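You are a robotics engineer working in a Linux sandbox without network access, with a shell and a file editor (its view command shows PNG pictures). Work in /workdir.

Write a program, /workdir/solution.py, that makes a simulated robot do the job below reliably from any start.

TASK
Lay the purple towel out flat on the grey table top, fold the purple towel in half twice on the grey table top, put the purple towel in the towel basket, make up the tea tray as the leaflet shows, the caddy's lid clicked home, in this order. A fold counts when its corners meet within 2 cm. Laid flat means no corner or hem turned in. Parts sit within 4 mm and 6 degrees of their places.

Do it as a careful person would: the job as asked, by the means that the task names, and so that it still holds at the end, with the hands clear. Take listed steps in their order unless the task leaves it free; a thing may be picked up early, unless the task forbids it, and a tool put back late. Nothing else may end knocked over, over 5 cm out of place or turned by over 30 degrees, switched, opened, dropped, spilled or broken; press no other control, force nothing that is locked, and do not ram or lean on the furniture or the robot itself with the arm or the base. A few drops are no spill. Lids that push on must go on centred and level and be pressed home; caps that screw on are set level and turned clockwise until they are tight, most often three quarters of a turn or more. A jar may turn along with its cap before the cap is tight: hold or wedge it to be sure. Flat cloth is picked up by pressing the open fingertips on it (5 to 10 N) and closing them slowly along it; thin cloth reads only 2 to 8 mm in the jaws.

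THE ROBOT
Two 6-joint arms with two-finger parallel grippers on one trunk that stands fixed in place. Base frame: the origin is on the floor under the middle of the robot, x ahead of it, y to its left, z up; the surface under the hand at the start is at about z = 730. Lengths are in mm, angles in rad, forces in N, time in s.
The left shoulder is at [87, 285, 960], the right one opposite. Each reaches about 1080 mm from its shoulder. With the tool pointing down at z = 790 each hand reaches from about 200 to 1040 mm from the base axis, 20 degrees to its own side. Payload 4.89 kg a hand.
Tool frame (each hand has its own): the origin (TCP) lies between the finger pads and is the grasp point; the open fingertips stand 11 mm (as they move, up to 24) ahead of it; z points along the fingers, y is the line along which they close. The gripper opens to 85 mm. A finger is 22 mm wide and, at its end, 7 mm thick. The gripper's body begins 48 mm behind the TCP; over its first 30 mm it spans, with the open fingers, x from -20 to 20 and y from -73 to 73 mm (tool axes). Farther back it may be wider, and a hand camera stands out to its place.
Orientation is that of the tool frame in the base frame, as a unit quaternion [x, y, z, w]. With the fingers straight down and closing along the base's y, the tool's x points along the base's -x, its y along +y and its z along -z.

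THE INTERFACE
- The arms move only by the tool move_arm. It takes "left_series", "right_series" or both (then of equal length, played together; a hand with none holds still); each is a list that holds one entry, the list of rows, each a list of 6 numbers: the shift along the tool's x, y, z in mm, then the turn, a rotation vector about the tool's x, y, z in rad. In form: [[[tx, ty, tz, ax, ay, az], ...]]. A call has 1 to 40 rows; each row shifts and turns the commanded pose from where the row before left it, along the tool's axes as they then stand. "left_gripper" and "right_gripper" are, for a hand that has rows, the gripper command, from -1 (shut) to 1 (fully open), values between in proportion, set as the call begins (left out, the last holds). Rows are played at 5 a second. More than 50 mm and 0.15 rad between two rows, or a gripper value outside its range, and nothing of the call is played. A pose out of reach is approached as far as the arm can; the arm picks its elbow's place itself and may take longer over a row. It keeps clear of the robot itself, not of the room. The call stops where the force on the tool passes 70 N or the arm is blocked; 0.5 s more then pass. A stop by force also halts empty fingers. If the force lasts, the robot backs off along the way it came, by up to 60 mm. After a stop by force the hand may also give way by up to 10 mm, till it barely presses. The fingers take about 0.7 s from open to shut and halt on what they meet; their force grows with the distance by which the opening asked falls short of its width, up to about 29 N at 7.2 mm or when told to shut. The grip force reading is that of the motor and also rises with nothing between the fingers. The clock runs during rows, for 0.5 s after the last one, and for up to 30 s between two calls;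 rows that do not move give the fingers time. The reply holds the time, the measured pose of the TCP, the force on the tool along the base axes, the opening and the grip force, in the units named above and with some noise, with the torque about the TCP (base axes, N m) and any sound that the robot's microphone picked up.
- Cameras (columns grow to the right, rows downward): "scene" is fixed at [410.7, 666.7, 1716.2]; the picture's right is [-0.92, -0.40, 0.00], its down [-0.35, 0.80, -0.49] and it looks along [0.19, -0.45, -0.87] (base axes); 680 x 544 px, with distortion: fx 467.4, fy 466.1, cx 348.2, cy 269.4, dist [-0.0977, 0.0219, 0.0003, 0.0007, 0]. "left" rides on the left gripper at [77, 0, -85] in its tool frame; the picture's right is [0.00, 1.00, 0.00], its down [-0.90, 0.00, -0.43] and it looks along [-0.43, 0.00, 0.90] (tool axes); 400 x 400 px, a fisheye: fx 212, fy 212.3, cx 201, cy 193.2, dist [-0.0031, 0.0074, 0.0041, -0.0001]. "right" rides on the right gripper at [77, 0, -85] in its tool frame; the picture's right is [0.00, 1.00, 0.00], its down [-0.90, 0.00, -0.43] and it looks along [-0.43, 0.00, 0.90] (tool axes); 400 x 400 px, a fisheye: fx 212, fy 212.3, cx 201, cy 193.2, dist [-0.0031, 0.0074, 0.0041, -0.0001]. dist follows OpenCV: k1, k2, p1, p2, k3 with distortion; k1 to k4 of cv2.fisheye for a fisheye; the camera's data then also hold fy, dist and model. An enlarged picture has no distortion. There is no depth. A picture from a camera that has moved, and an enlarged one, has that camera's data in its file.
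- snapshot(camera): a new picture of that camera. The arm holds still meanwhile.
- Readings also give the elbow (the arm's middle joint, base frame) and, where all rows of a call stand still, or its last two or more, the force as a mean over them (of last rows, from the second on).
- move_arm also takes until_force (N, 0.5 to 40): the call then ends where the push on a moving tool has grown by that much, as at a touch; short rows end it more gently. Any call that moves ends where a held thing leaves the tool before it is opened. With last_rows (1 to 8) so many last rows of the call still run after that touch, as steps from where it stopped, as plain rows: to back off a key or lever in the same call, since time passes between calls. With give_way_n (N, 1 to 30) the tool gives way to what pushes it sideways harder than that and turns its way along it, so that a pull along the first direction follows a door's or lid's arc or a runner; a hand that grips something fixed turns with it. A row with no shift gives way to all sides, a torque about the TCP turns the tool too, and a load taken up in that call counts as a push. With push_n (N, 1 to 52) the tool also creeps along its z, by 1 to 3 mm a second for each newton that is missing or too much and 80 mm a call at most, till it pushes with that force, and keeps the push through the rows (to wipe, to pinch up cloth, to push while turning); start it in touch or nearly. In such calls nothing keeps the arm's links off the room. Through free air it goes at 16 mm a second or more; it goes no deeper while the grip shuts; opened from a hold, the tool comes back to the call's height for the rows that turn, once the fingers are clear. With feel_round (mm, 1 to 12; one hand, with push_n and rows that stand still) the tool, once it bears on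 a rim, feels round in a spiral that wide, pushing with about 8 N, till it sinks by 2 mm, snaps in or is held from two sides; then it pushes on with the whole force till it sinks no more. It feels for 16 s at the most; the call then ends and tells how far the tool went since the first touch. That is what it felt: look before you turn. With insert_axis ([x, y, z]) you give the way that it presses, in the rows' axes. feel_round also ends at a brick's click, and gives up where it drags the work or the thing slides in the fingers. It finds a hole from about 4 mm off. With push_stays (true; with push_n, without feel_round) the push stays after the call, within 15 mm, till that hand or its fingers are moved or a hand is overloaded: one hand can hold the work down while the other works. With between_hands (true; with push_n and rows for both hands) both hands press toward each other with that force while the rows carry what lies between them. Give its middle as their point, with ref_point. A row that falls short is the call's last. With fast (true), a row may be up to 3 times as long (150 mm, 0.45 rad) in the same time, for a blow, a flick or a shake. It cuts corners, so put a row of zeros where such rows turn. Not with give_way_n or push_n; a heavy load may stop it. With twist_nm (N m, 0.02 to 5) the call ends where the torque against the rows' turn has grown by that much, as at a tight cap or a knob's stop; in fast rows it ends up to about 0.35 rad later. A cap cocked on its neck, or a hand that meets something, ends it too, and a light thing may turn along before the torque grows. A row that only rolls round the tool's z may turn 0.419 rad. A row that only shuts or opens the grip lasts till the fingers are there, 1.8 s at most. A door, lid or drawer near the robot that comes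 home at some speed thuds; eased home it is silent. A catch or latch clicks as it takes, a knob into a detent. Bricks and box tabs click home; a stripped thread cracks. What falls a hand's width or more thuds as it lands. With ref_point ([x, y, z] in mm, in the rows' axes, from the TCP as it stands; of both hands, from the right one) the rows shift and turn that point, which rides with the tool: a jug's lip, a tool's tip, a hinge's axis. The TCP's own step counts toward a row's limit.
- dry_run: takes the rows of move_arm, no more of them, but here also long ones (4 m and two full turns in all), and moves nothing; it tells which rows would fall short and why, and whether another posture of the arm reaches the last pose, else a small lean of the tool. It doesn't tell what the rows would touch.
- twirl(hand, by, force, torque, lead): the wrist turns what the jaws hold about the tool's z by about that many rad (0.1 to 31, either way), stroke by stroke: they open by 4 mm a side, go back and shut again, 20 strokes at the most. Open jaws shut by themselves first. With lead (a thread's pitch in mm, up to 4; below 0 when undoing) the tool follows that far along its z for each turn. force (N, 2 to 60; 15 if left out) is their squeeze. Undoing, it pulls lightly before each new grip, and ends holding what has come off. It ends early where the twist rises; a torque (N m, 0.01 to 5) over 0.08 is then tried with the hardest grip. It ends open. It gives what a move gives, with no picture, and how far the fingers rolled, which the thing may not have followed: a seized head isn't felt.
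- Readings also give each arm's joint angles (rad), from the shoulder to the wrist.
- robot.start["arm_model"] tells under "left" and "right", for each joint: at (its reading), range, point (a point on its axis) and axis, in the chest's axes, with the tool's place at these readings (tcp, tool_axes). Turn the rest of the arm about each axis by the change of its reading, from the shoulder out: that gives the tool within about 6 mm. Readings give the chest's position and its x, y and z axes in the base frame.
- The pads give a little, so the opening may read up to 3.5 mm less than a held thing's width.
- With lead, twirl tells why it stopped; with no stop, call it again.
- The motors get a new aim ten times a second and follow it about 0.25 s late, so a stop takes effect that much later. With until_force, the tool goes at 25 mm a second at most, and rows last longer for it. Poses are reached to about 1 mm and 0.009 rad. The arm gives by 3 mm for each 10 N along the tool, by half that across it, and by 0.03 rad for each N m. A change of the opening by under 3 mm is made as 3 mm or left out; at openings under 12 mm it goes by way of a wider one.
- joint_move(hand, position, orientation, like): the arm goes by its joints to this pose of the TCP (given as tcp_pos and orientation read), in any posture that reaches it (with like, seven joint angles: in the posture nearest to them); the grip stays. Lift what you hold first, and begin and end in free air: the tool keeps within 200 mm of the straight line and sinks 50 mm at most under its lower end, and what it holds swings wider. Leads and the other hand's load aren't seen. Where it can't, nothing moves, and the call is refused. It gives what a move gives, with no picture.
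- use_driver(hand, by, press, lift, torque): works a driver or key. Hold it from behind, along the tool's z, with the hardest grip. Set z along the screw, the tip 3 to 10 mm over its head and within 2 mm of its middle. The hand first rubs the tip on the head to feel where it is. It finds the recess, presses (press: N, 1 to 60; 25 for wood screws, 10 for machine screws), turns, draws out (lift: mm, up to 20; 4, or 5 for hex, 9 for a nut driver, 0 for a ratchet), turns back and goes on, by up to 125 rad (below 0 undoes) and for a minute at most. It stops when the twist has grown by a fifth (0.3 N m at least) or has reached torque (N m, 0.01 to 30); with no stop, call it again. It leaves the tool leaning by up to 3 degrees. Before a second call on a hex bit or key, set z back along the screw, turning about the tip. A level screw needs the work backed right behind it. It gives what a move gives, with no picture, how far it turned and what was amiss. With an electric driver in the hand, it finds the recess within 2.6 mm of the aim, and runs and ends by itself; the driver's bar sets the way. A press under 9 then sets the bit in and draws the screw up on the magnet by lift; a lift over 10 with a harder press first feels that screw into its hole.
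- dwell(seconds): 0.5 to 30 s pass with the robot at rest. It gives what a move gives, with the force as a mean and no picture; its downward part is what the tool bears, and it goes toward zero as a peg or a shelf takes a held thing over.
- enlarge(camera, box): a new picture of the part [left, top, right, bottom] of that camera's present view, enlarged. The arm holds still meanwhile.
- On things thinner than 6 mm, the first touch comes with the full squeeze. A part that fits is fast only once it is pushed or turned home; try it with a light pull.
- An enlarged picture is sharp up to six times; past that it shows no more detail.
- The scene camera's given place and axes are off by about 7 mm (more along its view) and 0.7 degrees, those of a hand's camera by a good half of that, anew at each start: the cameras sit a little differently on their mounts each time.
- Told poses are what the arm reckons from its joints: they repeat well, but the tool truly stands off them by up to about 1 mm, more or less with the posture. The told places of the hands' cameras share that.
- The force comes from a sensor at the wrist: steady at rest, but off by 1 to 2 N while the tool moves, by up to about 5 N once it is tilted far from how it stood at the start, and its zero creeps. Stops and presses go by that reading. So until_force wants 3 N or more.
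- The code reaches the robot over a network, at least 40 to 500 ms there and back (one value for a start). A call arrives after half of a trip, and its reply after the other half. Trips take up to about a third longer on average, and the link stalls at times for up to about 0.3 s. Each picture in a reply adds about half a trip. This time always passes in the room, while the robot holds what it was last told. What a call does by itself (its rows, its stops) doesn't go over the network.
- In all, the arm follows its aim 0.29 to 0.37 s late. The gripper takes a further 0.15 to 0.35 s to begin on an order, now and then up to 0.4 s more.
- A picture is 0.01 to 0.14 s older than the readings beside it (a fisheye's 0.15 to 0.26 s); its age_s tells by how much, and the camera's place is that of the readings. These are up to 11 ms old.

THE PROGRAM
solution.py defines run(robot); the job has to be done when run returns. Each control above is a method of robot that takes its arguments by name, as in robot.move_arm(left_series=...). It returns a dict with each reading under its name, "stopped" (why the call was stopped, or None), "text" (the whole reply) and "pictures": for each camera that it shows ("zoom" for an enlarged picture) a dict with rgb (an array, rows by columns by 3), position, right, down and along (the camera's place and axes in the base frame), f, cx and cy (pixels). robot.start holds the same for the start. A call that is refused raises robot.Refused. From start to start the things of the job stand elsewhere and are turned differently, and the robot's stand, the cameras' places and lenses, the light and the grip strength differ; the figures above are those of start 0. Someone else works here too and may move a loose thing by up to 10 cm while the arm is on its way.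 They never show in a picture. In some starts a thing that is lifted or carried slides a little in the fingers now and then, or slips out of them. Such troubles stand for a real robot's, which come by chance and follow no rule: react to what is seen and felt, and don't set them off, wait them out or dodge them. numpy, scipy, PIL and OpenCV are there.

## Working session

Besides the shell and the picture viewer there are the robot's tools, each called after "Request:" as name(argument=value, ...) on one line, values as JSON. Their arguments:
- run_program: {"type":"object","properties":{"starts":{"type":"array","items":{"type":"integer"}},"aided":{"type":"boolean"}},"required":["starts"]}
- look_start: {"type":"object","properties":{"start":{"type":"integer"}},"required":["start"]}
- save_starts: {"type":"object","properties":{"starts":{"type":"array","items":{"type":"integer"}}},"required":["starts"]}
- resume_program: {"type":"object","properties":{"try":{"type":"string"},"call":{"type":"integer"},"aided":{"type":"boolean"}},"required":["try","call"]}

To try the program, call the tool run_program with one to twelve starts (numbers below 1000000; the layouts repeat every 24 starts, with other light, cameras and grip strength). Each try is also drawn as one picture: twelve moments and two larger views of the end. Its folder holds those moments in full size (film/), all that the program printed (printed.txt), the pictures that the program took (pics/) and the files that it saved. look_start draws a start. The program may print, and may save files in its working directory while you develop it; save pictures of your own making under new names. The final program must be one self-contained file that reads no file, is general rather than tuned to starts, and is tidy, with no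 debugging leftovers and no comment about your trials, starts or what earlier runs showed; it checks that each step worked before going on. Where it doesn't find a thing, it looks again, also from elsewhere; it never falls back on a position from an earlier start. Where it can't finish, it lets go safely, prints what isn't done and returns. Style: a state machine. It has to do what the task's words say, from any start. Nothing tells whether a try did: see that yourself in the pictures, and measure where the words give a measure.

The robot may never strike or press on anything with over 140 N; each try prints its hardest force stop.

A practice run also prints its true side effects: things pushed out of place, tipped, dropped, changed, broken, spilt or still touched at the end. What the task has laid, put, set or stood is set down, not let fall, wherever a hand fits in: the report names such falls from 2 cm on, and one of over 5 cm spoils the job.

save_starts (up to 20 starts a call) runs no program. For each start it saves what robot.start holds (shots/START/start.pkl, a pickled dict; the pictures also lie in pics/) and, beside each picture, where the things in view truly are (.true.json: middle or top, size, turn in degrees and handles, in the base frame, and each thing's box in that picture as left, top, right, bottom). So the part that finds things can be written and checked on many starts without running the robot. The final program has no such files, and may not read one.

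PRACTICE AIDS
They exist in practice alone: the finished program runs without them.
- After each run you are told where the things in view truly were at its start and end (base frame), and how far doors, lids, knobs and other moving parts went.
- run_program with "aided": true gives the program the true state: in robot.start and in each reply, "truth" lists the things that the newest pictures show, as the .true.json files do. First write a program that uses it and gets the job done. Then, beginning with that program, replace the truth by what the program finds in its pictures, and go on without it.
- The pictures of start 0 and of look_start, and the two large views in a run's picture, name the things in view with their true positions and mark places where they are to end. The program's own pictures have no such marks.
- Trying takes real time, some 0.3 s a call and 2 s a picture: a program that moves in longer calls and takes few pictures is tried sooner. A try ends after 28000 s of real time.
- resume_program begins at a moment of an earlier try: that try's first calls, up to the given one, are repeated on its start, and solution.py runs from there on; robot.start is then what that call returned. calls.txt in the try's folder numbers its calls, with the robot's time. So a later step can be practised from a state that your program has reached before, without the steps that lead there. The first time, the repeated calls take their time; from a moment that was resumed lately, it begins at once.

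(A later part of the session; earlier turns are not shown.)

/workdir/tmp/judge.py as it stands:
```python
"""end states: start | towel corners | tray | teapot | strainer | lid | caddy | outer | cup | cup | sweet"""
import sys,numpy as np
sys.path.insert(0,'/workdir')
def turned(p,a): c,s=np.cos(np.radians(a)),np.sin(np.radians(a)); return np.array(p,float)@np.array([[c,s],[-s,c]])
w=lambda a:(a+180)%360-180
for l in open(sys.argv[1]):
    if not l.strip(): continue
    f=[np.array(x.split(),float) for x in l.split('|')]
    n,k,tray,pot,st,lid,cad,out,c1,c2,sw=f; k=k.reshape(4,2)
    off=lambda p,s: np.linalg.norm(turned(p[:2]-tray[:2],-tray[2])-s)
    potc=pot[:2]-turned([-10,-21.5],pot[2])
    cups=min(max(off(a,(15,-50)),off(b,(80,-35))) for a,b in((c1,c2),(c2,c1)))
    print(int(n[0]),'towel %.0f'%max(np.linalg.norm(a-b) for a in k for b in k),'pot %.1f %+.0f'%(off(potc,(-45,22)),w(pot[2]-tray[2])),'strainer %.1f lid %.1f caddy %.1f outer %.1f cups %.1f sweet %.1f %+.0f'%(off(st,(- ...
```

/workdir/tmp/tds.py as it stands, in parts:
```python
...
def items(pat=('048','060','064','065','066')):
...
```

Request:
run_program(starts=[2424,2425,2426,2427,2428,2429,2430,2431,2432,2433,2434,2435], aided=false)

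```text
start 2424: the program ran to its end; ended at 1043 s after 519 calls; force stops 0; side effects: none; picture: runs/091_start2424/film.png
truly, at the start (base frame, mm): purple towel middle [640.0, 118.0, 750.0], its own corners [[547.0, 155.0, 733.0], [594.0, 54.0, 733.0], [617.0, -7.0, 737.0], [751.0, 234.0, 737.0]], 33% lying open; grey table top top [808.0, 120.0, 730.0], turned -90.0 degrees; chaki basket top [744.0, -138.0, 734.0], turned -80.0 degrees; lacquer tea tray middle [549.0, 460.0, 740.0], turned -88.0 degrees; clay teapot middle [832.0, 549.0, 762.0], turned -153.0 degrees; tea strainer middle [750.0, 355.0, 749.0], turned 81.0 degrees; clay teapot lid middle [857.0, 325.0, 744.0], turned 142.0 degrees; copper caddy middle [562.0, -104.0, 762.0], turned 134.0 degrees; inner caddy lid middle [529.0, -214.0, 739.0], turned -130.0 degrees; celadon cup middle [875.0, 202.0, 758.0], turned 117.0 degrees; celadon cup middle [608.0, 270.0, 758.0], turned -65.0 degrees; wrapped sweet middle [497.0, 12.0, 738.0], turned -25.0 degrees; outer caddy lid middle [499.0, -420.0, 745.0], turned -76.0 degrees; towel basket middle [744.0, -138.0, 744.0], turned -80.0 degrees
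truly, at the end (base frame, mm): purple towel middle [745.0, -139.0, 747.0], its own corners [[665.0, -72.0, 739.0], [659.0, -77.0, 747.0], [654.0, -83.0, 756.0], [663.0, -81.0, 737.0]], 26% lying open; grey table top top [808.0, 120.0, 730.0], turned -90.0 degrees; chaki basket top [744.0, -138.0, 734.0], turned -80.0 degrees; lacquer tea tray middle [549.0, 463.0, 740.0], turned -87.0 degrees; clay teapot middle [546.0, 519.0, 770.0], turned -86.0 degrees; tea strainer middle [568.0, 510.0, 781.0], turned 110.0 degrees; clay teapot lid middle [567.0, 509.0, 807.0], turned 162.0 degrees; copper caddy middle [594.0, 400.0, 770.0], turned 176.0 degrees; inner caddy lid middle [594.0, 400.0, 805.0], turned -70.0 degrees; celadon cup middle [517.0, 382.0, 766.0], turned 88.0 degrees; celadon cup middle [500.0, 446.0, 766.0], turned -30.0 degrees; wrapped sweet middle [485.0, 522.0, 746.0], turned -87.0 degrees; outer caddy lid middle [594.0, 400.0, 804.0], turned -4.0 degrees
Trouble in 'assemble': the teapot is not where it was.
Planning anew: the outer lid does not go into its place.
Planning anew: the outer lid does not go into its place.
The job is done.

start 2425: the program ran to its end; ended at 1305 s after 620 calls; force stops 0; side effects: none; picture: runs/091_start2425/film.png
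truly, at the start (base frame, mm): purple towel middle [680.0, -80.0, 749.0], its own corners [[588.0, -34.0, 733.0], [633.0, -139.0, 733.0], [658.0, -202.0, 738.0], [801.0, 30.0, 738.0]], 34% lying open; grey table top top [858.0, -80.0, 730.0], turned -90.0 degrees; chaki basket top [764.0, -460.0, 734.0], turned -91.0 degrees; lacquer tea tray middle [635.0, 355.0, 740.0], turned -172.0 degrees; clay teapot middle [926.0, 285.0, 762.0], turned 130.0 degrees; tea strainer middle [738.0, 75.0, 749.0], turned -173.0 degrees; clay teapot lid middle [863.0, 0.0, 744.0], turned 35.0 degrees; copper caddy middle [607.0, -211.0, 762.0], turned 167.0 degrees; inner caddy lid middle [725.0, -278.0, 739.0], turned -132.0 degrees; celadon cup middle [649.0, 92.0, 758.0], turned -55.0 degrees; celadon cup middle [551.0, -82.0, 758.0], turned 67.0 degrees; wrapped sweet middle [816.0, -175.0, 738.0], turned -12.0 degrees; outer caddy lid middle [561.0, -444.0, 745.0], turned -115.0 degrees; towel basket middle [764.0, -460.0, 744.0], turned -91.0 degrees
truly, at the end (base frame, mm): purple towel middle [765.0, -465.0, 746.0], its own corners [[684.0, -539.0, 737.0], [683.0, -531.0, 746.0], [687.0, -527.0, 760.0], [697.0, -543.0, 737.0]], 26% lying open; grey table top top [858.0, -80.0, 730.0], turned -90.0 degrees; chaki basket top [764.0, -460.0, 734.0], turned -91.0 degrees; lacquer tea tray middle [638.0, 353.0, 740.0], turned -172.0 degrees; clay teapot middle [692.0, 360.0, 770.0], turned -171.0 degrees; tea strainer middle [685.0, 337.0, 781.0], turned -127.0 degrees; clay teapot lid middle [686.0, 337.0, 807.0], turned 54.0 degrees; copper caddy middle [579.0, 303.0, 770.0], turned -87.0 degrees; inner caddy lid middle [580.0, 303.0, 805.0], turned -79.0 degrees;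 celadon cup middle [616.0, 401.0, 766.0], turned -35.0 degrees; celadon cup middle [554.0, 377.0, 766.0], turned 77.0 degrees; wrapped sweet middle [691.0, 421.0, 746.0], turned -172.0 degrees; outer caddy lid middle [579.0, 303.0, 804.0], turned -52.0 degrees
Trouble in 'assemble': the teapot is not where it was.
Planning anew: the outer lid does not go into its place.
The job is done.

start 2426: the program ran to its end; ended at 1296 s after 580 calls; force stops 0; side effects: none; picture: runs/091_start2426/film.png
truly, at the start (base frame, mm): purple towel middle [653.0, -30.0, 751.0], its own corners [[558.0, 7.0, 736.0], [610.0, -97.0, 733.0], [636.0, -155.0, 738.0], [763.0, 86.0, 739.0]], 31% lying open; grey table top top [808.0, -80.0, 730.0], turned -90.0 degrees; chaki basket top [713.0, -440.0, 734.0], turned -77.0 degrees; lacquer tea tray middle [568.0, 216.0, 740.0], turned -77.0 degrees; clay teapot middle [835.0, 325.0, 762.0], turned 38.0 degrees; tea strainer middle [742.0, 176.0, 749.0], turned -90.0 degrees; clay teapot lid middle [878.0, 175.0, 744.0], turned -175.0 degrees; copper caddy middle [514.0, -300.0, 762.0], turned 29.0 degrees; inner caddy lid middle [501.0, -606.0, 739.0], turned 164.0 degrees; celadon cup middle [830.0, -12.0, 758.0], turned -121.0 degrees; celadon cup middle [548.0, -204.0, 758.0], turned 43.0 degrees; wrapped sweet middle [886.0, -197.0, 738.0], turned 127.0 degrees; outer caddy lid middle [471.0, -508.0, 745.0], turned -155.0 degrees; towel basket middle [713.0, -440.0, 744.0], turned -77.0 degrees
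truly, at the end (base frame, mm): purple towel middle [714.0, -444.0, 747.0], its own corners [[632.0, -393.0, 737.0], [634.0, -380.0, 737.0], [632.0, -378.0, 744.0], [623.0, -389.0, 758.0]], 26% lying open; grey table top top [808.0, -80.0, 730.0], turned -90.0 degrees; chaki basket top [713.0, -440.0, 734.0], turned -77.0 degrees; lacquer tea tray middle [568.0, 216.0, 740.0], turned -77.0 degrees; clay teapot middle [556.0, 270.0, 770.0], turned -78.0 degrees; tea strainer middle [579.0, 264.0, 781.0], turned -101.0 degrees; clay teapot lid middle [578.0, 264.0, 807.0], turned -165.0 degrees; copper caddy middle [624.0, 162.0, 770.0], turned 68.0 degrees; inner caddy lid middle [624.0, 162.0, 805.0], turned -117.0 degrees; celadon cup middle [522.0, 191.0, 766.0], turned 129.0 degrees; celadon cup middle [552.0, 131.0, 766.0], turned 61.0 degrees; wrapped sweet middle [496.0, 264.0, 746.0], turned -77.0 degrees; outer caddy lid middle [624.0, 162.0, 804.0], turned -87.0 degrees; towel basket middle [713.0, -440.0, 744.0], turned -77.0 degrees
Trouble in 'assemble': stopped in row 2 (right hand): the held thing left the tool; the commanded pose is now the measured one.
The job is done.

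start 2427: the program ran to its end; ended at 1123 s after 488 calls; force stops 0; side effects: none; picture: runs/091_start2427/film.png
truly, at the start (base frame, mm): purple towel middle [730.0, 70.0, 749.0], its own corners [[638.0, 116.0, 733.0], [683.0, 11.0, 733.0], [708.0, -52.0, 738.0], [851.0, 180.0, 738.0]], 34% lying open; grey table top top [908.0, 70.0, 730.0], turned -90.0 degrees; chaki basket top [800.0, -264.0, 734.0], turned -101.0 degrees; lacquer tea tray middle [662.0, 348.0, 740.0], turned -86.0 degrees; clay teapot middle [867.0, 432.0, 762.0], turned 80.0 degrees; tea strainer middle [815.0, 268.0, 749.0], turned -4.0 degrees; clay teapot lid middle [914.0, 292.0, 744.0], turned 158.0 degrees; copper caddy middle [580.0, 46.0, 762.0], turned -122.0 degrees; inner caddy lid middle [687.0, -525.0, 739.0], turned -52.0 degrees; celadon cup middle [928.0, 49.0, 758.0], turned 124.0 degrees; celadon cup middle [905.0, 168.0, 758.0], turned -113.0 degrees; wrapped sweet middle [936.0, -92.0, 738.0], turned -151.0 degrees; outer caddy lid middle [595.0, -249.0, 745.0], turned 26.0 degrees; towel basket middle [800.0, -264.0, 744.0], turned -101.0 degrees
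truly, at the end (base frame, mm): purple towel middle [807.0, -268.0, 746.0], its own corners [[710.0, -321.0, 737.0], [712.0, -315.0, 749.0], [718.0, -320.0, 757.0], [724.0, -326.0, 737.0]], 27% lying open; grey table top top [908.0, 70.0, 730.0], turned -90.0 degrees; chaki basket top [800.0, -264.0, 734.0], turned -101.0 degrees; lacquer tea tray middle [665.0, 346.0, 740.0], turned -87.0 degrees; clay teapot middle [662.0, 400.0, 770.0], turned -84.0 degrees; tea strainer middle [684.0, 391.0, 781.0], turned 36.0 degrees; clay teapot lid middle [684.0, 391.0, 807.0], turned 168.0 degrees; copper caddy middle [711.0, 282.0, 770.0], turned -92.0 degrees; inner caddy lid middle [711.0, 282.0, 805.0], turned 69.0 degrees; celadon cup middle [634.0, 264.0, 766.0], turned 105.0 degrees; celadon cup middle [615.0, 328.0, 766.0], turned -43.0 degrees; wrapped sweet middle [601.0, 406.0, 746.0], turned -87.0 degrees; outer caddy lid middle [711.0, 282.0, 804.0], turned 68.0 degrees
Trouble in 'make_room': stopped in row 2 (left hand): the held thing left the tool; the commanded pose is now the measured one.
Trouble in 'assemble': the teapot is not where it was.
The job is done.

start 2428: the program ran to its end; ended at 1154 s after 540 calls; force stops 0; side effects: none; picture: runs/091_start2428/film.png
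truly, at the start (base frame, mm): purple towel middle [727.0, 30.0, 750.0], its own corners [[628.0, 75.0, 738.0], [678.0, -32.0, 733.0], [704.0, -94.0, 738.0], [837.0, 146.0, 739.0]], 31% lying open; grey table top top [908.0, 20.0, 730.0], turned -90.0 degrees; chaki basket top [882.0, -326.0, 734.0], turned -91.0 degrees; lacquer tea tray middle [665.0, 364.0, 740.0], turned -99.0 degrees; clay teapot middle [925.0, 502.0, 762.0], turned 129.0 degrees; tea strainer middle [861.0, 266.0, 749.0], turned -153.0 degrees; clay teapot lid middle [979.0, 253.0, 744.0], turned -86.0 degrees; copper caddy middle [621.0, -169.0, 762.0], turned -172.0 degrees; inner caddy lid middle [704.0, -169.0, 739.0], turned 53.0 degrees; celadon cup middle [958.0, 116.0, 758.0], turned 9.0 degrees; celadon cup middle [748.0, 158.0, 758.0], turned 132.0 degrees; wrapped sweet middle [931.0, -117.0, 738.0], turned -109.0 degrees; outer caddy lid middle [656.0, -343.0, 745.0], turned 53.0 degrees; towel basket middle [882.0, -326.0, 744.0], turned -91.0 degrees
truly, at the end (base frame, mm): purple towel middle [886.0, -329.0, 746.0], its own corners [[802.0, -392.0, 738.0], [800.0, -393.0, 745.0], [801.0, -391.0, 759.0], [814.0, -398.0, 737.0]], 26% lying open; grey table top top [908.0, 20.0, 730.0], turned -90.0 degrees; chaki basket top [882.0, -326.0, 734.0], turned -91.0 degrees; lacquer tea tray middle [667.0, 367.0, 740.0], turned -99.0 degrees; clay teapot middle [675.0, 421.0, 770.0], turned -97.0 degrees; tea strainer middle [695.0, 409.0, 781.0], turned -136.0 degrees; clay teapot lid middle [695.0, 409.0, 807.0], turned -76.0 degrees; copper caddy middle [698.0, 296.0, 770.0], turned -160.0 degrees; inner caddy lid middle [698.0, 296.0, 805.0], turned 81.0 degrees; celadon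 cup middle [619.0, 295.0, 766.0], turned -21.0 degrees; celadon cup middle [615.0, 361.0, 766.0], turned -146.0 degrees; wrapped sweet middle [617.0, 438.0, 746.0], turned -99.0 degrees; outer caddy lid middle [698.0, 296.0, 804.0], turned 85.0 degrees
Trouble in 'make_room': stopped in row 10 (right hand): the held thing left the tool; the commanded pose is now the measured one.
Trouble in 'assemble': the caddy has slid in the fingers.
Trouble in 'assemble': stopped in row 23 (left hand): the held thing left the tool; the commanded pose is now the measured one.
The job is done.

start 2429: the program ran to its end; ended at 1022 s after 514 calls; force stops 0; side effects: none; picture: runs/091_start2429/film.png
truly, at the start (base frame, mm): purple towel middle [680.0, 120.0, 749.0], its own corners [[588.0, 166.0, 733.0], [633.0, 61.0, 733.0], [658.0, -2.0, 738.0], [801.0, 230.0, 738.0]], 34% lying open; grey table top top [858.0, 120.0, 730.0], turned -90.0 degrees; chaki basket top [638.0, -170.0, 734.0], turned -66.0 degrees; lacquer tea tray middle [612.0, 374.0, 740.0], turned -92.0 degrees; clay teapot middle [859.0, 638.0, 762.0], turned 64.0 degrees; tea strainer middle [826.0, 364.0, 749.0], turned -171.0 degrees; clay teapot lid middle [963.0, 334.0, 744.0], turned -67.0 degrees; copper caddy middle [529.0, 126.0, 762.0], turned 177.0 degrees; inner caddy lid middle [655.0, -427.0, 739.0], turned -49.0 degrees; celadon cup middle [859.0, 188.0, 758.0], turned -134.0 degrees; celadon cup middle [827.0, -37.0, 758.0], turned -90.0 degrees; wrapped sweet middle [934.0, -19.0, 738.0], turned -120.0 degrees; outer caddy lid middle [529.0, -366.0, 745.0], turned 4.0 degrees; towel basket middle [638.0, -170.0, 744.0], turned -66.0 degrees
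truly, at the end (base frame, mm): purple towel middle [636.0, -171.0, 746.0], its own corners [[538.0, -122.0, 737.0], [535.0, -130.0, 744.0], [539.0, -139.0, 757.0], [550.0, -129.0, 737.0]], 26% lying open; grey table top top [858.0, 120.0, 730.0], turned -90.0 degrees; chaki basket top [638.0, -170.0, 734.0], turned -66.0 degrees; lacquer tea tray middle [611.0, 370.0, 740.0], turned -92.0 degrees; clay teapot middle [613.0, 424.0, 770.0], turned -90.0 degrees; tea strainer middle [635.0, 414.0, 781.0], turned -140.0 degrees; clay teapot lid middle [634.0, 414.0, 807.0], turned -57.0 degrees; copper caddy middle [651.0, 302.0, 770.0], turned -162.0 degrees; inner caddy lid middle [651.0, 301.0, 805.0], turned 11.0 degrees; celadon cup middle [561.0, 357.0, 766.0], turned -84.0 degrees; celadon cup middle [574.0, 291.0, 766.0], turned -107.0 degrees; wrapped sweet middle [554.0, 433.0, 746.0], turned -91.0 degrees; outer caddy lid middle [651.0, 302.0, 804.0], turned 76.0 degrees; towel basket middle [638.0, -170.0, 744.0], turned -66.0 degrees
Trouble in 'assemble': the outer lid is not where it was.
The job is done.

start 2430: the program ran to its end; ended at 1080 s after 459 calls; force stops 0; side effects: none; picture: runs/091_start2430/film.png
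truly, at the start (base frame, mm): purple towel middle [655.0, -44.0, 750.0], its own corners [[565.0, 11.0, 733.0], [596.0, -102.0, 733.0], [620.0, -160.0, 737.0], [784.0, 50.0, 738.0]], 31% lying open; grey table top top [808.0, -30.0, 730.0], turned -90.0 degrees; chaki basket top [762.0, -380.0, 734.0], turned -113.0 degrees; lacquer tea tray middle [594.0, 337.0, 740.0], turned -87.0 degrees; clay teapot middle [942.0, 362.0, 762.0], turned -48.0 degrees; tea strainer middle [646.0, 116.0, 749.0], turned -102.0 degrees; clay teapot lid middle [741.0, 134.0, 744.0], turned -170.0 degrees; copper caddy middle [549.0, -233.0, 762.0], turned 161.0 degrees; inner caddy lid middle [512.0, -121.0, 739.0], turned 167.0 degrees; celadon cup middle [820.0, -59.0, 758.0], turned -90.0 degrees; celadon cup middle [875.0, 133.0, 758.0], turned -70.0 degrees; wrapped sweet middle [773.0, -175.0, 738.0], turned -26.0 degrees; outer caddy lid middle [610.0, -576.0, 745.0], turned -4.0 degrees; towel basket middle [762.0, -380.0, 744.0], turned -113.0 degrees
truly, at the end (base frame, mm): purple towel middle [764.0, -385.0, 746.0], its own corners [[661.0, -419.0, 737.0], [660.0, -419.0, 743.0], [665.0, -421.0, 758.0], [682.0, -421.0, 737.0]], 26% lying open; grey table top top [808.0, -30.0, 730.0], turned -90.0 degrees; chaki basket top [762.0, -380.0, 734.0], turned -113.0 degrees; lacquer tea tray middle [593.0, 338.0, 740.0], turned -87.0 degrees; clay teapot middle [592.0, 393.0, 770.0], turned -88.0 degrees; tea strainer middle [612.0, 384.0, 781.0], turned -34.0 degrees; clay teapot lid middle [612.0, 384.0, 807.0], turned -149.0 degrees; copper caddy middle [639.0, 274.0, 770.0], turned -159.0 degrees; inner caddy lid middle [640.0, 275.0, 805.0], turned -161.0 degrees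; celadon cup middle [545.0, 320.0, 766.0], turned -21.0 degrees; celadon cup middle [563.0, 256.0, 766.0], turned -90.0 degrees; wrapped sweet middle [529.0, 398.0, 746.0], turned -87.0 degrees; outer caddy lid middle [639.0, 274.0, 804.0], turned 85.0 degrees
Trouble in 'make_room': the strainer is not where it was.
The job is done.

start 2431: the program ran to its end; ended at 1080 s after 477 calls; force stops 0; side effects: none; picture: runs/091_start2431/film.png
truly, at the start (base frame, mm): purple towel middle [725.0, -16.0, 751.0], its own corners [[630.0, 29.0, 735.0], [676.0, -78.0, 733.0], [692.0, -132.0, 733.0], [847.0, 85.0, 738.0]], 35% lying open; grey table top top [908.0, -80.0, 730.0], turned -90.0 degrees; chaki basket top [898.0, -437.0, 734.0], turned -94.0 degrees; lacquer tea tray middle [657.0, 296.0, 740.0], turned -93.0 degrees; clay teapot middle [991.0, 361.0, 762.0], turned -144.0 degrees; tea strainer middle [844.0, 234.0, 749.0], turned -160.0 degrees; clay teapot lid middle [922.0, -6.0, 744.0], turned 21.0 degrees; copper caddy middle [690.0, -417.0, 762.0], turned -128.0 degrees; inner caddy lid middle [719.0, -273.0, 739.0], turned 11.0 degrees; celadon cup middle [960.0, -103.0, 758.0], turned 55.0 degrees; celadon cup middle [804.0, 102.0, 758.0], turned 168.0 degrees; wrapped sweet middle [846.0, -214.0, 738.0], turned 0.0 degrees; outer caddy lid middle [683.0, -626.0, 745.0], turned -118.0 degrees; towel basket middle [898.0, -437.0, 744.0], turned -94.0 degrees
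truly, at the end (base frame, mm): purple towel middle [903.0, -439.0, 746.0], its own corners [[814.0, -493.0, 739.0], [817.0, -500.0, 746.0], [821.0, -504.0, 758.0], [824.0, -500.0, 737.0]], 26% lying open; grey table top top [908.0, -80.0, 730.0], turned -90.0 degrees; chaki basket top [898.0, -437.0, 734.0], turned -94.0 degrees; lacquer tea tray middle [657.0, 297.0, 740.0], turned -93.0 degrees; clay teapot middle [661.0, 352.0, 770.0], turned -93.0 degrees; tea strainer middle [683.0, 341.0, 781.0], turned -132.0 degrees; clay teapot lid middle [684.0, 341.0, 807.0], turned 46.0 degrees; copper caddy middle [697.0, 230.0, 770.0], turned -78.0 degrees; inner caddy lid middle [697.0, 230.0, 805.0], turned 52.0 degrees; celadon cup middle [618.0, 219.0, 766.0], turned 35.0 degrees; celadon cup middle [607.0, 284.0, 766.0], turned -73.0 degrees; wrapped sweet middle [601.0, 361.0, 746.0], turned -93.0 degrees; outer caddy lid middle [697.0, 230.0, 804.0], turned -48.0 degrees
Trouble in 'make_room': the teapot lid is not properly between the fingers.
The job is done.

start 2432: the program ran to its end; ended at 925 s after 440 calls; force stops 0; side effects: none; picture: runs/091_start2432/film.png
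truly, at the start (base frame, mm): purple towel middle [730.0, 20.0, 749.0], its own corners [[638.0, 66.0, 733.0], [683.0, -39.0, 733.0], [708.0, -102.0, 738.0], [851.0, 130.0, 738.0]], 34% lying open; grey table top top [908.0, 20.0, 730.0], turned -90.0 degrees; chaki basket top [809.0, -381.0, 734.0], turned 79.0 degrees; lacquer tea tray middle [712.0, 387.0, 740.0], turned -96.0 degrees; clay teapot middle [914.0, 480.0, 762.0], turned 64.0 degrees; tea strainer middle [637.0, 202.0, 749.0], turned -16.0 degrees; clay teapot lid middle [950.0, 179.0, 744.0], turned 106.0 degrees; copper caddy middle [647.0, -151.0, 762.0], turned 98.0 degrees; inner caddy lid middle [584.0, -251.0, 739.0], turned 47.0 degrees; celadon cup middle [846.0, -150.0, 758.0], turned -77.0 degrees; celadon cup middle [850.0, 197.0, 758.0], turned 43.0 degrees; wrapped sweet middle [973.0, -100.0, 738.0], turned -76.0 degrees; outer caddy lid middle [635.0, -414.0, 745.0], turned 83.0 degrees
truly, at the end (base frame, mm): purple towel middle [810.0, -384.0, 746.0], its own corners [[720.0, -444.0, 737.0], [716.0, -437.0, 743.0], [721.0, -435.0, 758.0], [735.0, -446.0, 737.0]], 27% lying open; grey table top top [908.0, 20.0, 730.0], turned -90.0 degrees; chaki basket top [809.0, -381.0, 734.0], turned 79.0 degrees; lacquer tea tray middle [714.0, 385.0, 740.0], turned -97.0 degrees; clay teapot middle [722.0, 438.0, 770.0], turned -96.0 degrees; tea strainer middle [742.0, 426.0, 781.0], turned 24.0 degrees; clay teapot lid middle [742.0, 425.0, 807.0], turned 116.0 degrees; copper caddy middle [749.0, 314.0, 770.0], turned 128.0 degrees; inner caddy lid middle [749.0, 314.0, 805.0], turned 97.0 degrees; celadon cup middle [670.0, 310.0, 766.0], turned -86.0 degrees; celadon cup middle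 [663.0, 375.0, 766.0], turned 72.0 degrees; wrapped sweet middle [664.0, 453.0, 746.0], turned -97.0 degrees; outer caddy lid middle [749.0, 314.0, 804.0], turned 143.0 degrees
Planning anew: the sweet is turned otherwise than was thought.
The job is done.

start 2433: the program ran to its end; ended at 968 s after 492 calls; force stops 0; side effects: none; picture: runs/091_start2433/film.png
truly, at the start (base frame, mm): purple towel middle [680.0, 120.0, 749.0], its own corners [[588.0, 166.0, 733.0], [633.0, 61.0, 733.0], [658.0, -2.0, 738.0], [801.0, 230.0, 738.0]], 34% lying open; grey table top top [858.0, 120.0, 730.0], turned -90.0 degrees; chaki basket top [816.0, -243.0, 734.0], turned 87.0 degrees; lacquer tea tray middle [625.0, 459.0, 740.0], turned -83.0 degrees; clay teapot middle [970.0, 496.0, 762.0], turned -78.0 degrees; tea strainer middle [640.0, 246.0, 749.0], turned 113.0 degrees; clay teapot lid middle [843.0, 357.0, 744.0], turned 6.0 degrees; copper caddy middle [534.0, 37.0, 762.0], turned -64.0 degrees; inner caddy lid middle [621.0, -279.0, 739.0], turned 130.0 degrees; celadon cup middle [854.0, 181.0, 758.0], turned 143.0 degrees; celadon cup middle [903.0, 51.0, 758.0], turned 21.0 degrees; wrapped sweet middle [912.0, -47.0, 738.0], turned -76.0 degrees; outer caddy lid middle [538.0, -297.0, 745.0], turned -175.0 degrees; towel basket middle [816.0, -243.0, 744.0], turned 87.0 degrees
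truly, at the end (base frame, mm): purple towel middle [818.0, -243.0, 746.0], its own corners [[737.0, -318.0, 737.0], [731.0, -303.0, 746.0], [745.0, -307.0, 763.0], [748.0, -314.0, 737.0]], 27% lying open; grey table top top [858.0, 120.0, 730.0], turned -90.0 degrees; chaki basket top [816.0, -243.0, 734.0], turned 87.0 degrees; lacquer tea tray middle [624.0, 458.0, 740.0], turned -83.0 degrees; clay teapot middle [618.0, 513.0, 770.0], turned -83.0 degrees; tea strainer middle [640.0, 506.0, 781.0], turned -148.0 degrees; clay teapot lid middle [640.0, 506.0, 807.0], turned 26.0 degrees; copper caddy middle [675.0, 398.0, 770.0], turned -24.0 degrees; inner caddy lid middle [675.0, 398.0, 805.0], turned 180.0 degrees; celadon cup middle [577.0, 438.0, 766.0], turned -157.0 degrees; celadon cup middle [600.0, 375.0, 766.0], turned 11.0 degrees; wrapped sweet middle [559.0, 512.0, 746.0], turned -83.0 degrees; outer caddy lid middle [675.0, 398.0, 804.0], turned -125.0 degrees
Planning anew: the teapot sits too far off its place.
Planning anew: the outer lid does not go into its place.
The job is done.

start 2434: the program ran to its end; ended at 1573 s after 670 calls; force stops 0; side effects: none; picture: runs/091_start2434/film.png
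truly, at the start (base frame, mm): purple towel middle [700.0, 85.0, 750.0], its own corners [[597.0, 112.0, 735.0], [659.0, 17.0, 733.0], [686.0, -35.0, 733.0], [796.0, 216.0, 739.0]], 34% lying open; grey table top top [908.0, 20.0, 730.0], turned -90.0 degrees; chaki basket top [827.0, -322.0, 734.0], turned -135.0 degrees; lacquer tea tray middle [652.0, 333.0, 740.0], turned -91.0 degrees; clay teapot middle [860.0, 522.0, 762.0], turned -168.0 degrees; tea strainer middle [808.0, 301.0, 749.0], turned 18.0 degrees; clay teapot lid middle [920.0, 47.0, 744.0], turned -90.0 degrees; copper caddy middle [594.0, -56.0, 762.0], turned 38.0 degrees; inner caddy lid middle [624.0, -241.0, 739.0], turned 102.0 degrees; celadon cup middle [904.0, 247.0, 758.0], turned 77.0 degrees; celadon cup middle [897.0, -60.0, 758.0], turned -66.0 degrees; wrapped sweet middle [990.0, -39.0, 738.0], turned 91.0 degrees; outer caddy lid middle [629.0, -426.0, 745.0], turned -175.0 degrees; towel basket middle [827.0, -322.0, 744.0], turned -135.0 degrees
truly, at the end (base frame, mm): purple towel middle [829.0, -321.0, 746.0], its own corners [[728.0, -316.0, 759.0], [718.0, -322.0, 743.0], [718.0, -319.0, 737.0], [741.0, -318.0, 737.0]], 27% lying open; grey table top top [908.0, 20.0, 730.0], turned -90.0 degrees; chaki basket top [827.0, -322.0, 734.0], turned -135.0 degrees; lacquer tea tray middle [651.0, 333.0, 740.0], turned -91.0 degrees; clay teapot middle [652.0, 388.0, 770.0], turned -90.0 degrees; tea strainer middle [673.0, 378.0, 781.0], turned 48.0 degrees; clay teapot lid middle [674.0, 377.0, 807.0], turned -80.0 degrees; copper caddy middle [691.0, 266.0, 770.0], turned 68.0 degrees; inner caddy lid middle [691.0, 267.0, 805.0], turned 142.0 degrees; celadon cup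 middle [601.0, 319.0, 766.0], turned 116.0 degrees; celadon cup middle [614.0, 253.0, 766.0], turned -96.0 degrees; wrapped sweet middle [593.0, 397.0, 746.0], turned -91.0 degrees; outer caddy lid middle [691.0, 266.0, 804.0], turned -115.0 degrees
Trouble in 'make_room': the cup is not where it was.
Trouble in 'spread': stopped in row 8 (left hand): the held thing left the tool; the commanded pose is now the measured one.
Planning anew: the sweet is turned otherwise than was thought.
The job is done.

start 2435: the program ran to its end; ended at 1021 s after 522 calls; force stops 0; side effects: none; picture: runs/091_start2435/film.png
truly, at the start (base frame, mm): purple towel middle [677.0, 103.0, 750.0], its own corners [[583.0, 157.0, 736.0], [628.0, 45.0, 733.0], [638.0, -5.0, 734.0], [813.0, 189.0, 740.0]], 30% lying open; grey table top top [858.0, 70.0, 730.0], turned -90.0 degrees; chaki basket top [852.0, -290.0, 734.0], turned 67.0 degrees; lacquer tea tray middle [592.0, 385.0, 740.0], turned -86.0 degrees; clay teapot middle [872.0, 538.0, 762.0], turned -57.0 degrees; tea strainer middle [766.0, 276.0, 749.0], turned 154.0 degrees; clay teapot lid middle [1007.0, 343.0, 744.0], turned -160.0 degrees; copper caddy middle [626.0, -244.0, 762.0], turned -100.0 degrees; inner caddy lid middle [547.0, -65.0, 739.0], turned 173.0 degrees; celadon cup middle [880.0, 266.0, 758.0], turned 133.0 degrees; celadon cup middle [956.0, -73.0, 758.0], turned -175.0 degrees; wrapped sweet middle [712.0, -97.0, 738.0], turned 135.0 degrees; outer caddy lid middle [644.0, -391.0, 745.0], turned 56.0 degrees; towel basket middle [852.0, -290.0, 744.0], turned 67.0 degrees
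truly, at the end (base frame, mm): purple towel middle [851.0, -291.0, 746.0], its own corners [[750.0, -328.0, 737.0], [749.0, -325.0, 743.0], [751.0, -320.0, 758.0], [765.0, -334.0, 737.0]], 26% lying open; grey table top top [858.0, 70.0, 730.0], turned -90.0 degrees; chaki basket top [852.0, -290.0, 734.0], turned 67.0 degrees; lacquer tea tray middle [592.0, 385.0, 740.0], turned -86.0 degrees; clay teapot middle [590.0, 442.0, 770.0], turned -88.0 degrees; tea strainer middle [612.0, 432.0, 781.0], turned -166.0 degrees; clay teapot lid middle [611.0, 432.0, 807.0], turned -138.0 degrees; copper caddy middle [639.0, 322.0, 770.0], turned -49.0 degrees; inner caddy lid middle [640.0, 323.0, 805.0], turned -157.0 degrees; celadon cup middle [544.0, 367.0, 766.0], turned 173.0 degrees; celadon cup middle [563.0, 304.0, 766.0], turned 138.0 degrees; wrapped sweet middle [529.0, 443.0, 746.0], turned -86.0 degrees; outer caddy lid middle [639.0, 322.0, 804.0], turned 138.0 degrees
Planning anew: the caddy does not go into its place.
Trouble in 'assemble': stopped in row 16 (left hand): the held thing left the tool; the commanded pose is now the measured one.
The job is done.
```

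```bash
cd /workdir; cat > tmp/e091.txt <<'E'
2424|665 -72 659 -77 654 -83 663 -81|549 463 -87|546 519 -86|568 510|567 509|594 400|594 400|517 382|500 446|485 522 -87
2425|684 -539 683 -531 687 -527 697 -543|638 353 -172|692 360 -171|685 337|686 337|579 303|579 303|616 401|554 377|691 421 -172
2426|632 -393 634 -380 632 -378 623 -389|568 216 -77|556 270 -78|579 264|578 264|624 162|624 162|522 191|552 131|496 264 -77
2427|710 -321 712 -315 718 -320 724 -326|665 346 -87|662 400 -84|684 391|684 391|711 282|711 282|634 264|615 328|601 406 -87
2428|802 -392 800 -393 801 -391 814 -398|667 367 -99|675 421 -97|695 409|695 409|698 296|698 296|619 295|615 361|617 438 -99
2429|538 -122 535 -130 539 -139 550 -129|611 370 -92|613 424 -90|635 414|634 414|651 302|651 302|561 357|574 291|554 433 -91
2430|661 -419 660 -419 665 -421 682 -421|593 338 -87|592 393 -88|612 384|612 384|639 274|639 274|545 320|563 256|529 398 -87
2431|814 -493 817 -500 821 -504 824 -500|657 297 -93|661 352 -93|683 341|684 341|697 230|697 230|618 219|607 284|601 361 -93
2432|720 -444 716 -437 721 -435 735 -446|714 385 -97|722 438 -96|742 426|742 425|749 314|749 314|670 310|663 375|664 453 -97
2433|737 -318 731 -303 745 -307 748 -314|624 458 -83|618 513 -83|640 506|640 506|675 398|675 398|577 438|600 375|559 512 -83
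2434|728 -316 718 -322 718 -319 741 -318|651 333 -91|652 388 -90|673 378|674 377|691 266|691 266|601 319|614 253|593 397 -91
2435|750 -328 749 -325 751 -320 765 -334|592 385 -86|590 442 -88|612 432|611 432|639 322|639 322|544 367|563 304|529 443 -86
E
python3 tmp/judge.py tmp/e091.txt
python3 - <<'E'
import numpy as np
for fn in ('e085','e091'):
  print(fn)
  for l in open(f'/workdir/tmp/{fn}.txt'):
    f=l.split('|'); k=np.array(f[1].split(),float).reshape(4,2)
    D={(i,j):np.linalg.norm(k[i]-k[j]) for i in range(4) for j in range(i)}
    print(f[0],'%.1f'%max(D.values()),{a:round(float(b)) for a,b in D.items()})
E
cat tmp/why2.py; cat tmp/towelsheet.py; ls runs/091_start2434 runs/091_start2434/pics | head -80
```

```text
2424 towel 16 pot 1.5 +1 strainer 1.1 lid 1.6 caddy 0.8 outer 0.8 cups 1.4 sweet 0.9 +0
2425 towel 19 pot 0.3 +1 strainer 0.8 lid 0.6 caddy 0.9 outer 0.9 cups 0.6 sweet 0.1 +0
2426 towel 15 pot 0.2 -1 strainer 0.9 lid 1.5 caddy 0.9 outer 0.9 cups 1.1 sweet 1.2 +0
2427 towel 16 pot 0.3 +3 strainer 1.3 lid 1.3 caddy 0.7 outer 0.7 cups 0.9 sweet 1.5 +0
2428 towel 15 pot 0.8 +2 strainer 1.3 lid 1.3 caddy 0.8 outer 0.8 cups 1.8 sweet 0.6 +0
2429 towel 17 pot 0.2 +2 strainer 0.5 lid 0.6 caddy 0.7 outer 0.7 cups 0.8 sweet 1.3 +1
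2430 towel 22 pot 1.3 -1 strainer 0.6 lid 0.6 caddy 0.7 outer 0.7 cups 1.2 sweet 1.5 +0
2431 towel 13 pot 0.6 +0 strainer 1.7 lid 2.7 caddy 1.9 outer 1.9 cups 1.0 sweet 1.3 +0
2432 towel 21 pot 1.6 +1 strainer 1.2 lid 2.1 caddy 1.4 outer 1.4 cups 1.3 sweet 2.2 +0
2433 towel 20 pot 0.4 +0 strainer 0.7 lid 0.7 caddy 1.3 outer 1.3 cups 1.3 sweet 2.1 +0
2434 towel 23 pot 0.5 +1 strainer 0.9 lid 0.6 caddy 0.9 outer 0.9 cups 0.9 sweet 1.3 +0
2435 towel 20 pot 1.7 -2 strainer 1.3 lid 0.6 caddy 0.5 outer 0.5 cups 1.3 sweet 1.2 +0
e085
2412 15.2 {(1, 0): 3, (2, 0): 12, (2, 1): 13, (3, 0): 13, (3, 1): 15, (3, 2): 6}
2413 17.8 {(1, 0): 5, (2, 0): 9, (2, 1): 11, (3, 0): 17, (3, 1): 18, (3, 2): 8}
2414 13.6 {(1, 0): 4, (2, 0): 1, (2, 1): 3, (3, 0): 14, (3, 1): 13, (3, 2): 12}
2415 20.0 {(1, 0): 3, (2, 0): 20, (2, 1): 19, (3, 0): 16, (3, 1): 17, (3, 2): 15}
2416 16.3 {(1, 0): 4, (2, 0): 14, (2, 1): 16, (3, 0): 13, (3, 1): 13, (3, 2): 11}
2417 19.8 {(1, 0): 4, (2, 0): 20, (2, 1): 16, (3, 0): 13, (3, 1): 9, (3, 2): 9}
2418 14.3 {(1, 0): 3, (2, 0): 2, (2, 1): 3, (3, 0): 12, (3, 1): 14, (3, 2): 14}
2419 15.2 {(1, 0): 3, (2, 0): 8, (2, 1): 11, (3, 0): 12, (3, 1): 15, (3, 2): 7}
2420 14.0 {(1, 0): 4, (2, 0): 6, (2, 1): 2, (3, 0): 14, (3, 1): 13, (3, 2): 11}
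2421 20.8 {(1, 0): 9, (2, 0): 13, (2, 1): 9, (3, 0): 15, (3, 1): 21, (3, 2): 16}
2422 20.1 {(1, 0): 2, (2, 0): 14, (2, 1): 15, (3, 0): 19, (3, 1): 20, (3, 2): 6}
2423 17.1 {(1, 0): 8, (2, 0): 11, (2, 1): 9, (3, 0): 16, (3, 1): 17, (3, 2): 9}
e091
2424 15.6 {(1, 0): 8, (2, 0): 16, (2, 1): 8, (3, 0): 9, (3, 1): 6, (3, 2): 9}
2425 18.9 {(1, 0): 8, (2, 0): 12, (2, 1): 6, (3, 0): 14, (3, 1): 18, (3, 2): 19}
2426 15.0 {(1, 0): 13, (2, 0): 15, (2, 1): 3, (3, 0): 10, (3, 1): 14, (3, 2): 14}
2427 16.3 {(1, 0): 6, (2, 0): 8, (2, 1): 8, (3, 0): 15, (3, 1): 16, (3, 2): 8}
2428 14.9 {(1, 0): 2, (2, 0): 1, (2, 1): 2, (3, 0): 13, (3, 1): 15, (3, 2): 15}
2429 17.0 {(1, 0): 9, (2, 0): 17, (2, 1): 10, (3, 0): 14, (3, 1): 15, (3, 2): 15}
2430 22.1 {(1, 0): 1, (2, 0): 4, (2, 1): 5, (3, 0): 21, (3, 1): 22, (3, 2): 17}
2431 13.0 {(1, 0): 8, (2, 0): 13, (2, 1): 6, (3, 0): 12, (3, 1): 7, (3, 2): 5}
2432 21.0 {(1, 0): 8, (2, 0): 9, (2, 1): 5, (3, 0): 15, (3, 1): 21, (3, 2): 18}
2433 20.2 {(1, 0): 16, (2, 0): 14, (2, 1): 15, (3, 0): 12, (3, 1): 20, (3, 2): 8}
2434 23.3 {(1, 0): 12, (2, 0): 10, (2, 1): 3, (3, 0): 13, (3, 1): 23, (3, 2): 23}
2435 19.8 {(1, 0): 3, (2, 0): 8, (2, 1): 5, (3, 0): 16, (3, 1): 18, (3, 2): 20}
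import sys; sys.path.insert(0,'/workdir/tmp')
from rect import *
L={2412:195,2413:199,2414:221,2415:258,2416:211,2417:201,24170:220,24171:620,2418:194,2419:226,2420:196,2421:234,2422:243,2423:193}
ims=[]
for s,n in L.items():
    v=load(f'/workdir/runs/085_start{str(s)[:4]}',n)
    m=v.mask('purple'); ys,xs=np.nonzero(m>0); c=np.array([np.median(xs),np.median(ys)])
    d=v.axes@np.array([*(c-v.middle)/v.focal,1]); p=v.position+d*(740-v.position[2])/d[2]
    o,_=S.towel_outline(v,p[:2],740,np.array([0,0,0,0.])); k=S.rectangle_corners(o,22)
    print(s,n,S.side_lengths(k).round(),S.depth_inside(o,k).min().round(1),round(S.area(o)/S.area(k),3),round(S.disorder(v,k,10),3),round(S.seam(v,k,10),3))
    im=rect(v,740,k=1.3); cv2.putText(im,f'{s}:{n}',(160,250),0,.7,(0,255,255),2); ims.append(im)
ims.append(ims[0]*0); cv2.imwrite('/workdir/tmp/a.png',np.vstack([np.hstack(ims[i:i+3]) for i in range(0,15,3)]))
"""contact sheet of the towel pictures of runs: those that follow a long gap of calls and show much purple"""
import sys,cv2,numpy as np,glob,os
def purple(im):
    h=cv2.cvtColor(im,cv2.COLOR_BGR2HSV); return ((h[...,0]>120)&(h[...,0]<160)&(h[...,1]>60)).mean()
rows=[];s=int(os.environ.get('S',200));n=int(os.environ.get('N',8))
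for run in sys.argv[2:]:
    fs=sorted(glob.glob(run+'/pics/*_zoom.png'),key=lambda f:int(f.split('/')[-1].split('_')[0])); ims=[];last=0
    for f in fs:
        c=int(f.split('/')[-1].split('_')[0]); gap=c-last; last=c
        if gap<6: continue
        im=cv2.imread(f)
        if purple(im)<0.04: continue
        im=cv2.resize(im,(s,s),interpolation=cv2.INTER_AREA); cv2.putText(im,f'{run[-4:]}:{c}',(4,16),0,.5,(0,255,255),2); ims.append(im)
    while len(ims)%n: ims.append(np.zeros((s,s,3),np.uint8))
    rows+=[np.hstack(ims[i:i+n]) for i in range(0,len(ims),n)]
cv2.imwrite(sys.argv[1],np.vstack(rows))
runs/091_start2434:
calls.txt
film
film.png
pics
printed.txt
solution.py

runs/091_start2434/pics:
000_left.json
000_left.png
000_right.json
000_right.png
000_scene.json
000_scene.png
002_zoom.json
002_zoom.png
005_zoom.json
005_zoom.png
007_zoom.json
007_zoom.png
010_zoom.json
010_zoom.png
012_zoom.json
012_zoom.png
015_zoom.json
015_zoom.png
019_zoom.json
019_zoom.png
021_zoom.json
021_zoom.png
025_zoom.json
025_zoom.png
028_zoom.json
028_zoom.png
030_zoom.json
030_zoom.png
033_zoom.json
033_zoom.png
036_zoom.json
036_zoom.png
038_zoom.json
038_zoom.png
041_zoom.json
041_zoom.png
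044_zoom.json
044_zoom.png
046_zoom.json
046_zoom.png
049_zoom.json
049_zoom.png
051_zoom.json
051_zoom.png
054_zoom.json
054_zoom.png
057_zoom.json
057_zoom.png
059_zoom.json
059_zoom.png
063_zoom.json
063_zoom.png
066_zoom.json
066_zoom.png
068_zoom.json
068_zoom.png
070_zoom.json
070_zoom.png
073_zoom.json
073_zoom.png
075_zoom.json
075_zoom.png
077_zoom.json
077_zoom.png
080_zoom.json
080_zoom.png
082_zoom.json
082_zoom.png
084_zoom.json
084_zoom.png
088_zoom.json
```

```bash
cd /workdir; for d in runs/091_start*; do echo $d first $(stat -c %y $d/solution.py | cut -c12-19) last $(ls -t --time-style=+%T -l $d/pics | sed -n 2p | awk '{print $6,$7}') film $(stat -c %y $d/film.png | cut -c12-19); done; for r in 073 085; do for d in runs/${r}_start*; do echo -n "$(stat -c %y $d/solution.py | cut -c12-16)-$(stat -c %y $d/film.png | cut -c12-16) "; done; echo; done; nproc; uptime; cat tmp/opt.py; cat tmp/e073.txt | cut -d'|' -f1,2
```

```text
runs/091_start2424 first 04:09:20 last 00:00:00 000_left.json film 00:00:00
runs/091_start2425 first 04:09:28 last 00:00:00 000_left.json film 00:00:00
runs/091_start2426 first 04:09:24 last 00:00:00 000_left.json film 00:00:00
runs/091_start2427 first 04:09:32 last 00:00:00 000_left.json film 00:00:00
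runs/091_start2428 first 04:10:33 last 00:00:00 000_left.json film 00:00:00
runs/091_start2429 first 04:10:35 last 00:00:00 000_left.json film 00:00:00
runs/091_start2430 first 04:10:35 last 00:00:00 000_left.json film 00:00:00
runs/091_start2431 first 04:10:28 last 00:00:00 000_left.json film 00:00:00
runs/091_start2432 first 04:09:33 last 00:00:00 000_left.json film 00:00:00
runs/091_start2433 first 04:10:24 last 00:00:00 000_left.json film 00:00:00
runs/091_start2434 first 04:09:27 last 00:00:00 000_left.json film 00:00:00
runs/091_start2435 first 04:10:24 last 00:00:00 000_left.json film 00:00:00
23:23-00:00 23:24-00:00 23:24-00:00 23:24-00:00 23:23-00:00 23:23-00:00 23:23-00:00 23:23-00:00 23:23-00:00 23:24-00:00 23:24-00:00 23:24-00:00 
01:32-00:00 01:32-00:00 01:33-00:00 01:32-00:00 01:32-00:00 01:32-00:00 01:32-00:00 01:33-00:00 01:33-00:00 01:33-00:00 01:33-00:00 01:33-00:00 
2
 05:16:06 up 22:45,  0 users,  load average: 0.00, 0.02, 0.09
import numpy as np,io,contextlib,itertools
with contextlib.redirect_stdout(io.StringIO()): from bk import R
np.set_printoptions(precision=1,suppress=True,linewidth=160)
T=np.array([[1,-1],[1,1]])/2**.5
B=(R-R[:,3:4])@T      # c0,c1,c2,c3 in table axes
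print('basket mean',B.mean(0).ravel(),'sd',B.std(0).ravel())
print(B[:,:3].reshape(12,6))
sp=lambda K: np.linalg.norm(K[:,:,None]-K[:,None],axis=-1).max((1,2))
V={25:np.zeros((4,2)),-5:np.array([[2,0],[3.3,0],[4.3,-.5],[0,0]]),-25:np.array([[1.3,.7],[5.4,-.6],[7.8,-1.2],[0,0]])}
S=np.array([[-4.7,7.4],[-3.5,9.6],[-7.7,10.8],[0,0]])
K=(B-S)/[.75,.8]; print('table est mean',K.mean(0).ravel(),sp(K))
rng=np.random.default_rng(0)
X=B[:,:3].reshape(12,6); C=np.cov(X.T)+np.eye(6)*.5
G=rng.multivariate_normal(X.mean(0),C,100000).reshape(-1,3,2); G=np.concatenate([G,np.zeros((len(G),1,2))],1)
Gk=(G-S)/[.78,.83]; Gk=Gk.mean(0)+(Gk-Gk.mean(0))*.93
res=[]
for v,d in V.items():
    print(v,sp(B+d),(sp(G+d)>20).mean(),(sp(Gk)>20).mean())
    for l,x,r,y,s in itertools.product((0,),(-3,0,3),(-2,0,2),(-3,-1.5,0),(-2,0)):
        dK=np.array([[l,s],[x+r,y],[x,y-s],[0,0]])
        b=sp(G[:20000]+d+dK*[.75,.8]); t=sp(Gk[:20000]+dK)
        res.append((((b>20)|(t>20)).mean(),(b>20).mean(),(t>20).mean(),v,x,r,y,s,sp(B+d+dK*[.75,.8]).max().round(1)))
for r in sorted(res)[:12]: print(r)
for r in sorted(res,key=lambda r:r[1]+.5*r[2])[:8]: print(r)
2400|664 -75 661 -76 659 -81 666 -89
2401|690 -531 683 -527 693 -530 700 -522
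2402|636 -390 624 -392 632 -386 643 -378
2403|711 -308 709 -307 718 -316 719 -313
2404|816 -404 823 -397 806 -398 811 -403
2405|548 -124 544 -126 543 -135 544 -140
2406|678 -427 660 -421 660 -423 666 -413
2407|817 -510 812 -507 821 -502 829 -502
2408|723 -432 717 -432 721 -431 733 -436
2409|733 -304 732 -308 734 -308 748 -308
2410|721 -322 721 -313 725 -324 732 -325
2411|750 -319 751 -326 750 -326 766 -330
```

```bash
cd /workdir; S=220 N=8 timeout 100 python3 tmp/towelsheet.py tmp/ts091a.png runs/091_start2430 runs/091_start2432 runs/091_start2433 runs/091_start2434 runs/091_start2435; cat tmp/rect.py
```

```text
import sys,json,cv2,numpy as np,importlib.util
sp=importlib.util.spec_from_file_location('S','/workdir/bak/solution_073.py'); S=importlib.util.module_from_spec(sp); sys.modules['S']=S; sp.loader.exec_module(S)
def load(run,n):
    p=json.load(open(f'{run}/pics/{n:03d}_zoom.json')); p['rgb']=cv2.imread(f'{run}/pics/{n:03d}_zoom.png')[...,::-1].copy(); p['position']=np.array(p['position']); return S.View(p)
def rect(v,z,half=(100,180),k=2):
    m=v.mask('purple'); ys,xs=np.nonzero(m>0); c=np.array([np.median(xs),np.median(ys)])
    d=v.axes@np.array([*(c-v.middle)/v.focal,1]); p=v.position+d*(z-v.position[2])/d[2]
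    g=np.stack(np.meshgrid(np.arange(-half[0],half[0],1/k),np.arange(-half[1],half[1],1/k),indexing='ij'),-1)+p[:2]
    return v.sample(v.rgb,S.at_height(g,z)).clip(0,255).astype(np.uint8)[...,::-1].copy()
if __name__=='__main__':
    L={2400:204,2401:226,2402:364,2403:208,2404:278,2405:204,2406:265,2407:192,2408:222,2409:203,2410:189,2411:191}
    ims=[]
    for s,n in L.items():
        im=rect(load(f'/workdir/runs/073_start{s}',n),740,k=1.6); cv2.putText(im,str(s),(260,300),0,.7,(0,255,255),2); ims.append(im)
    cv2.imwrite('/workdir/tmp/a.png',np.vstack([np.hstack(ims[i:i+3]) for i in range(0,12,3)]))
```

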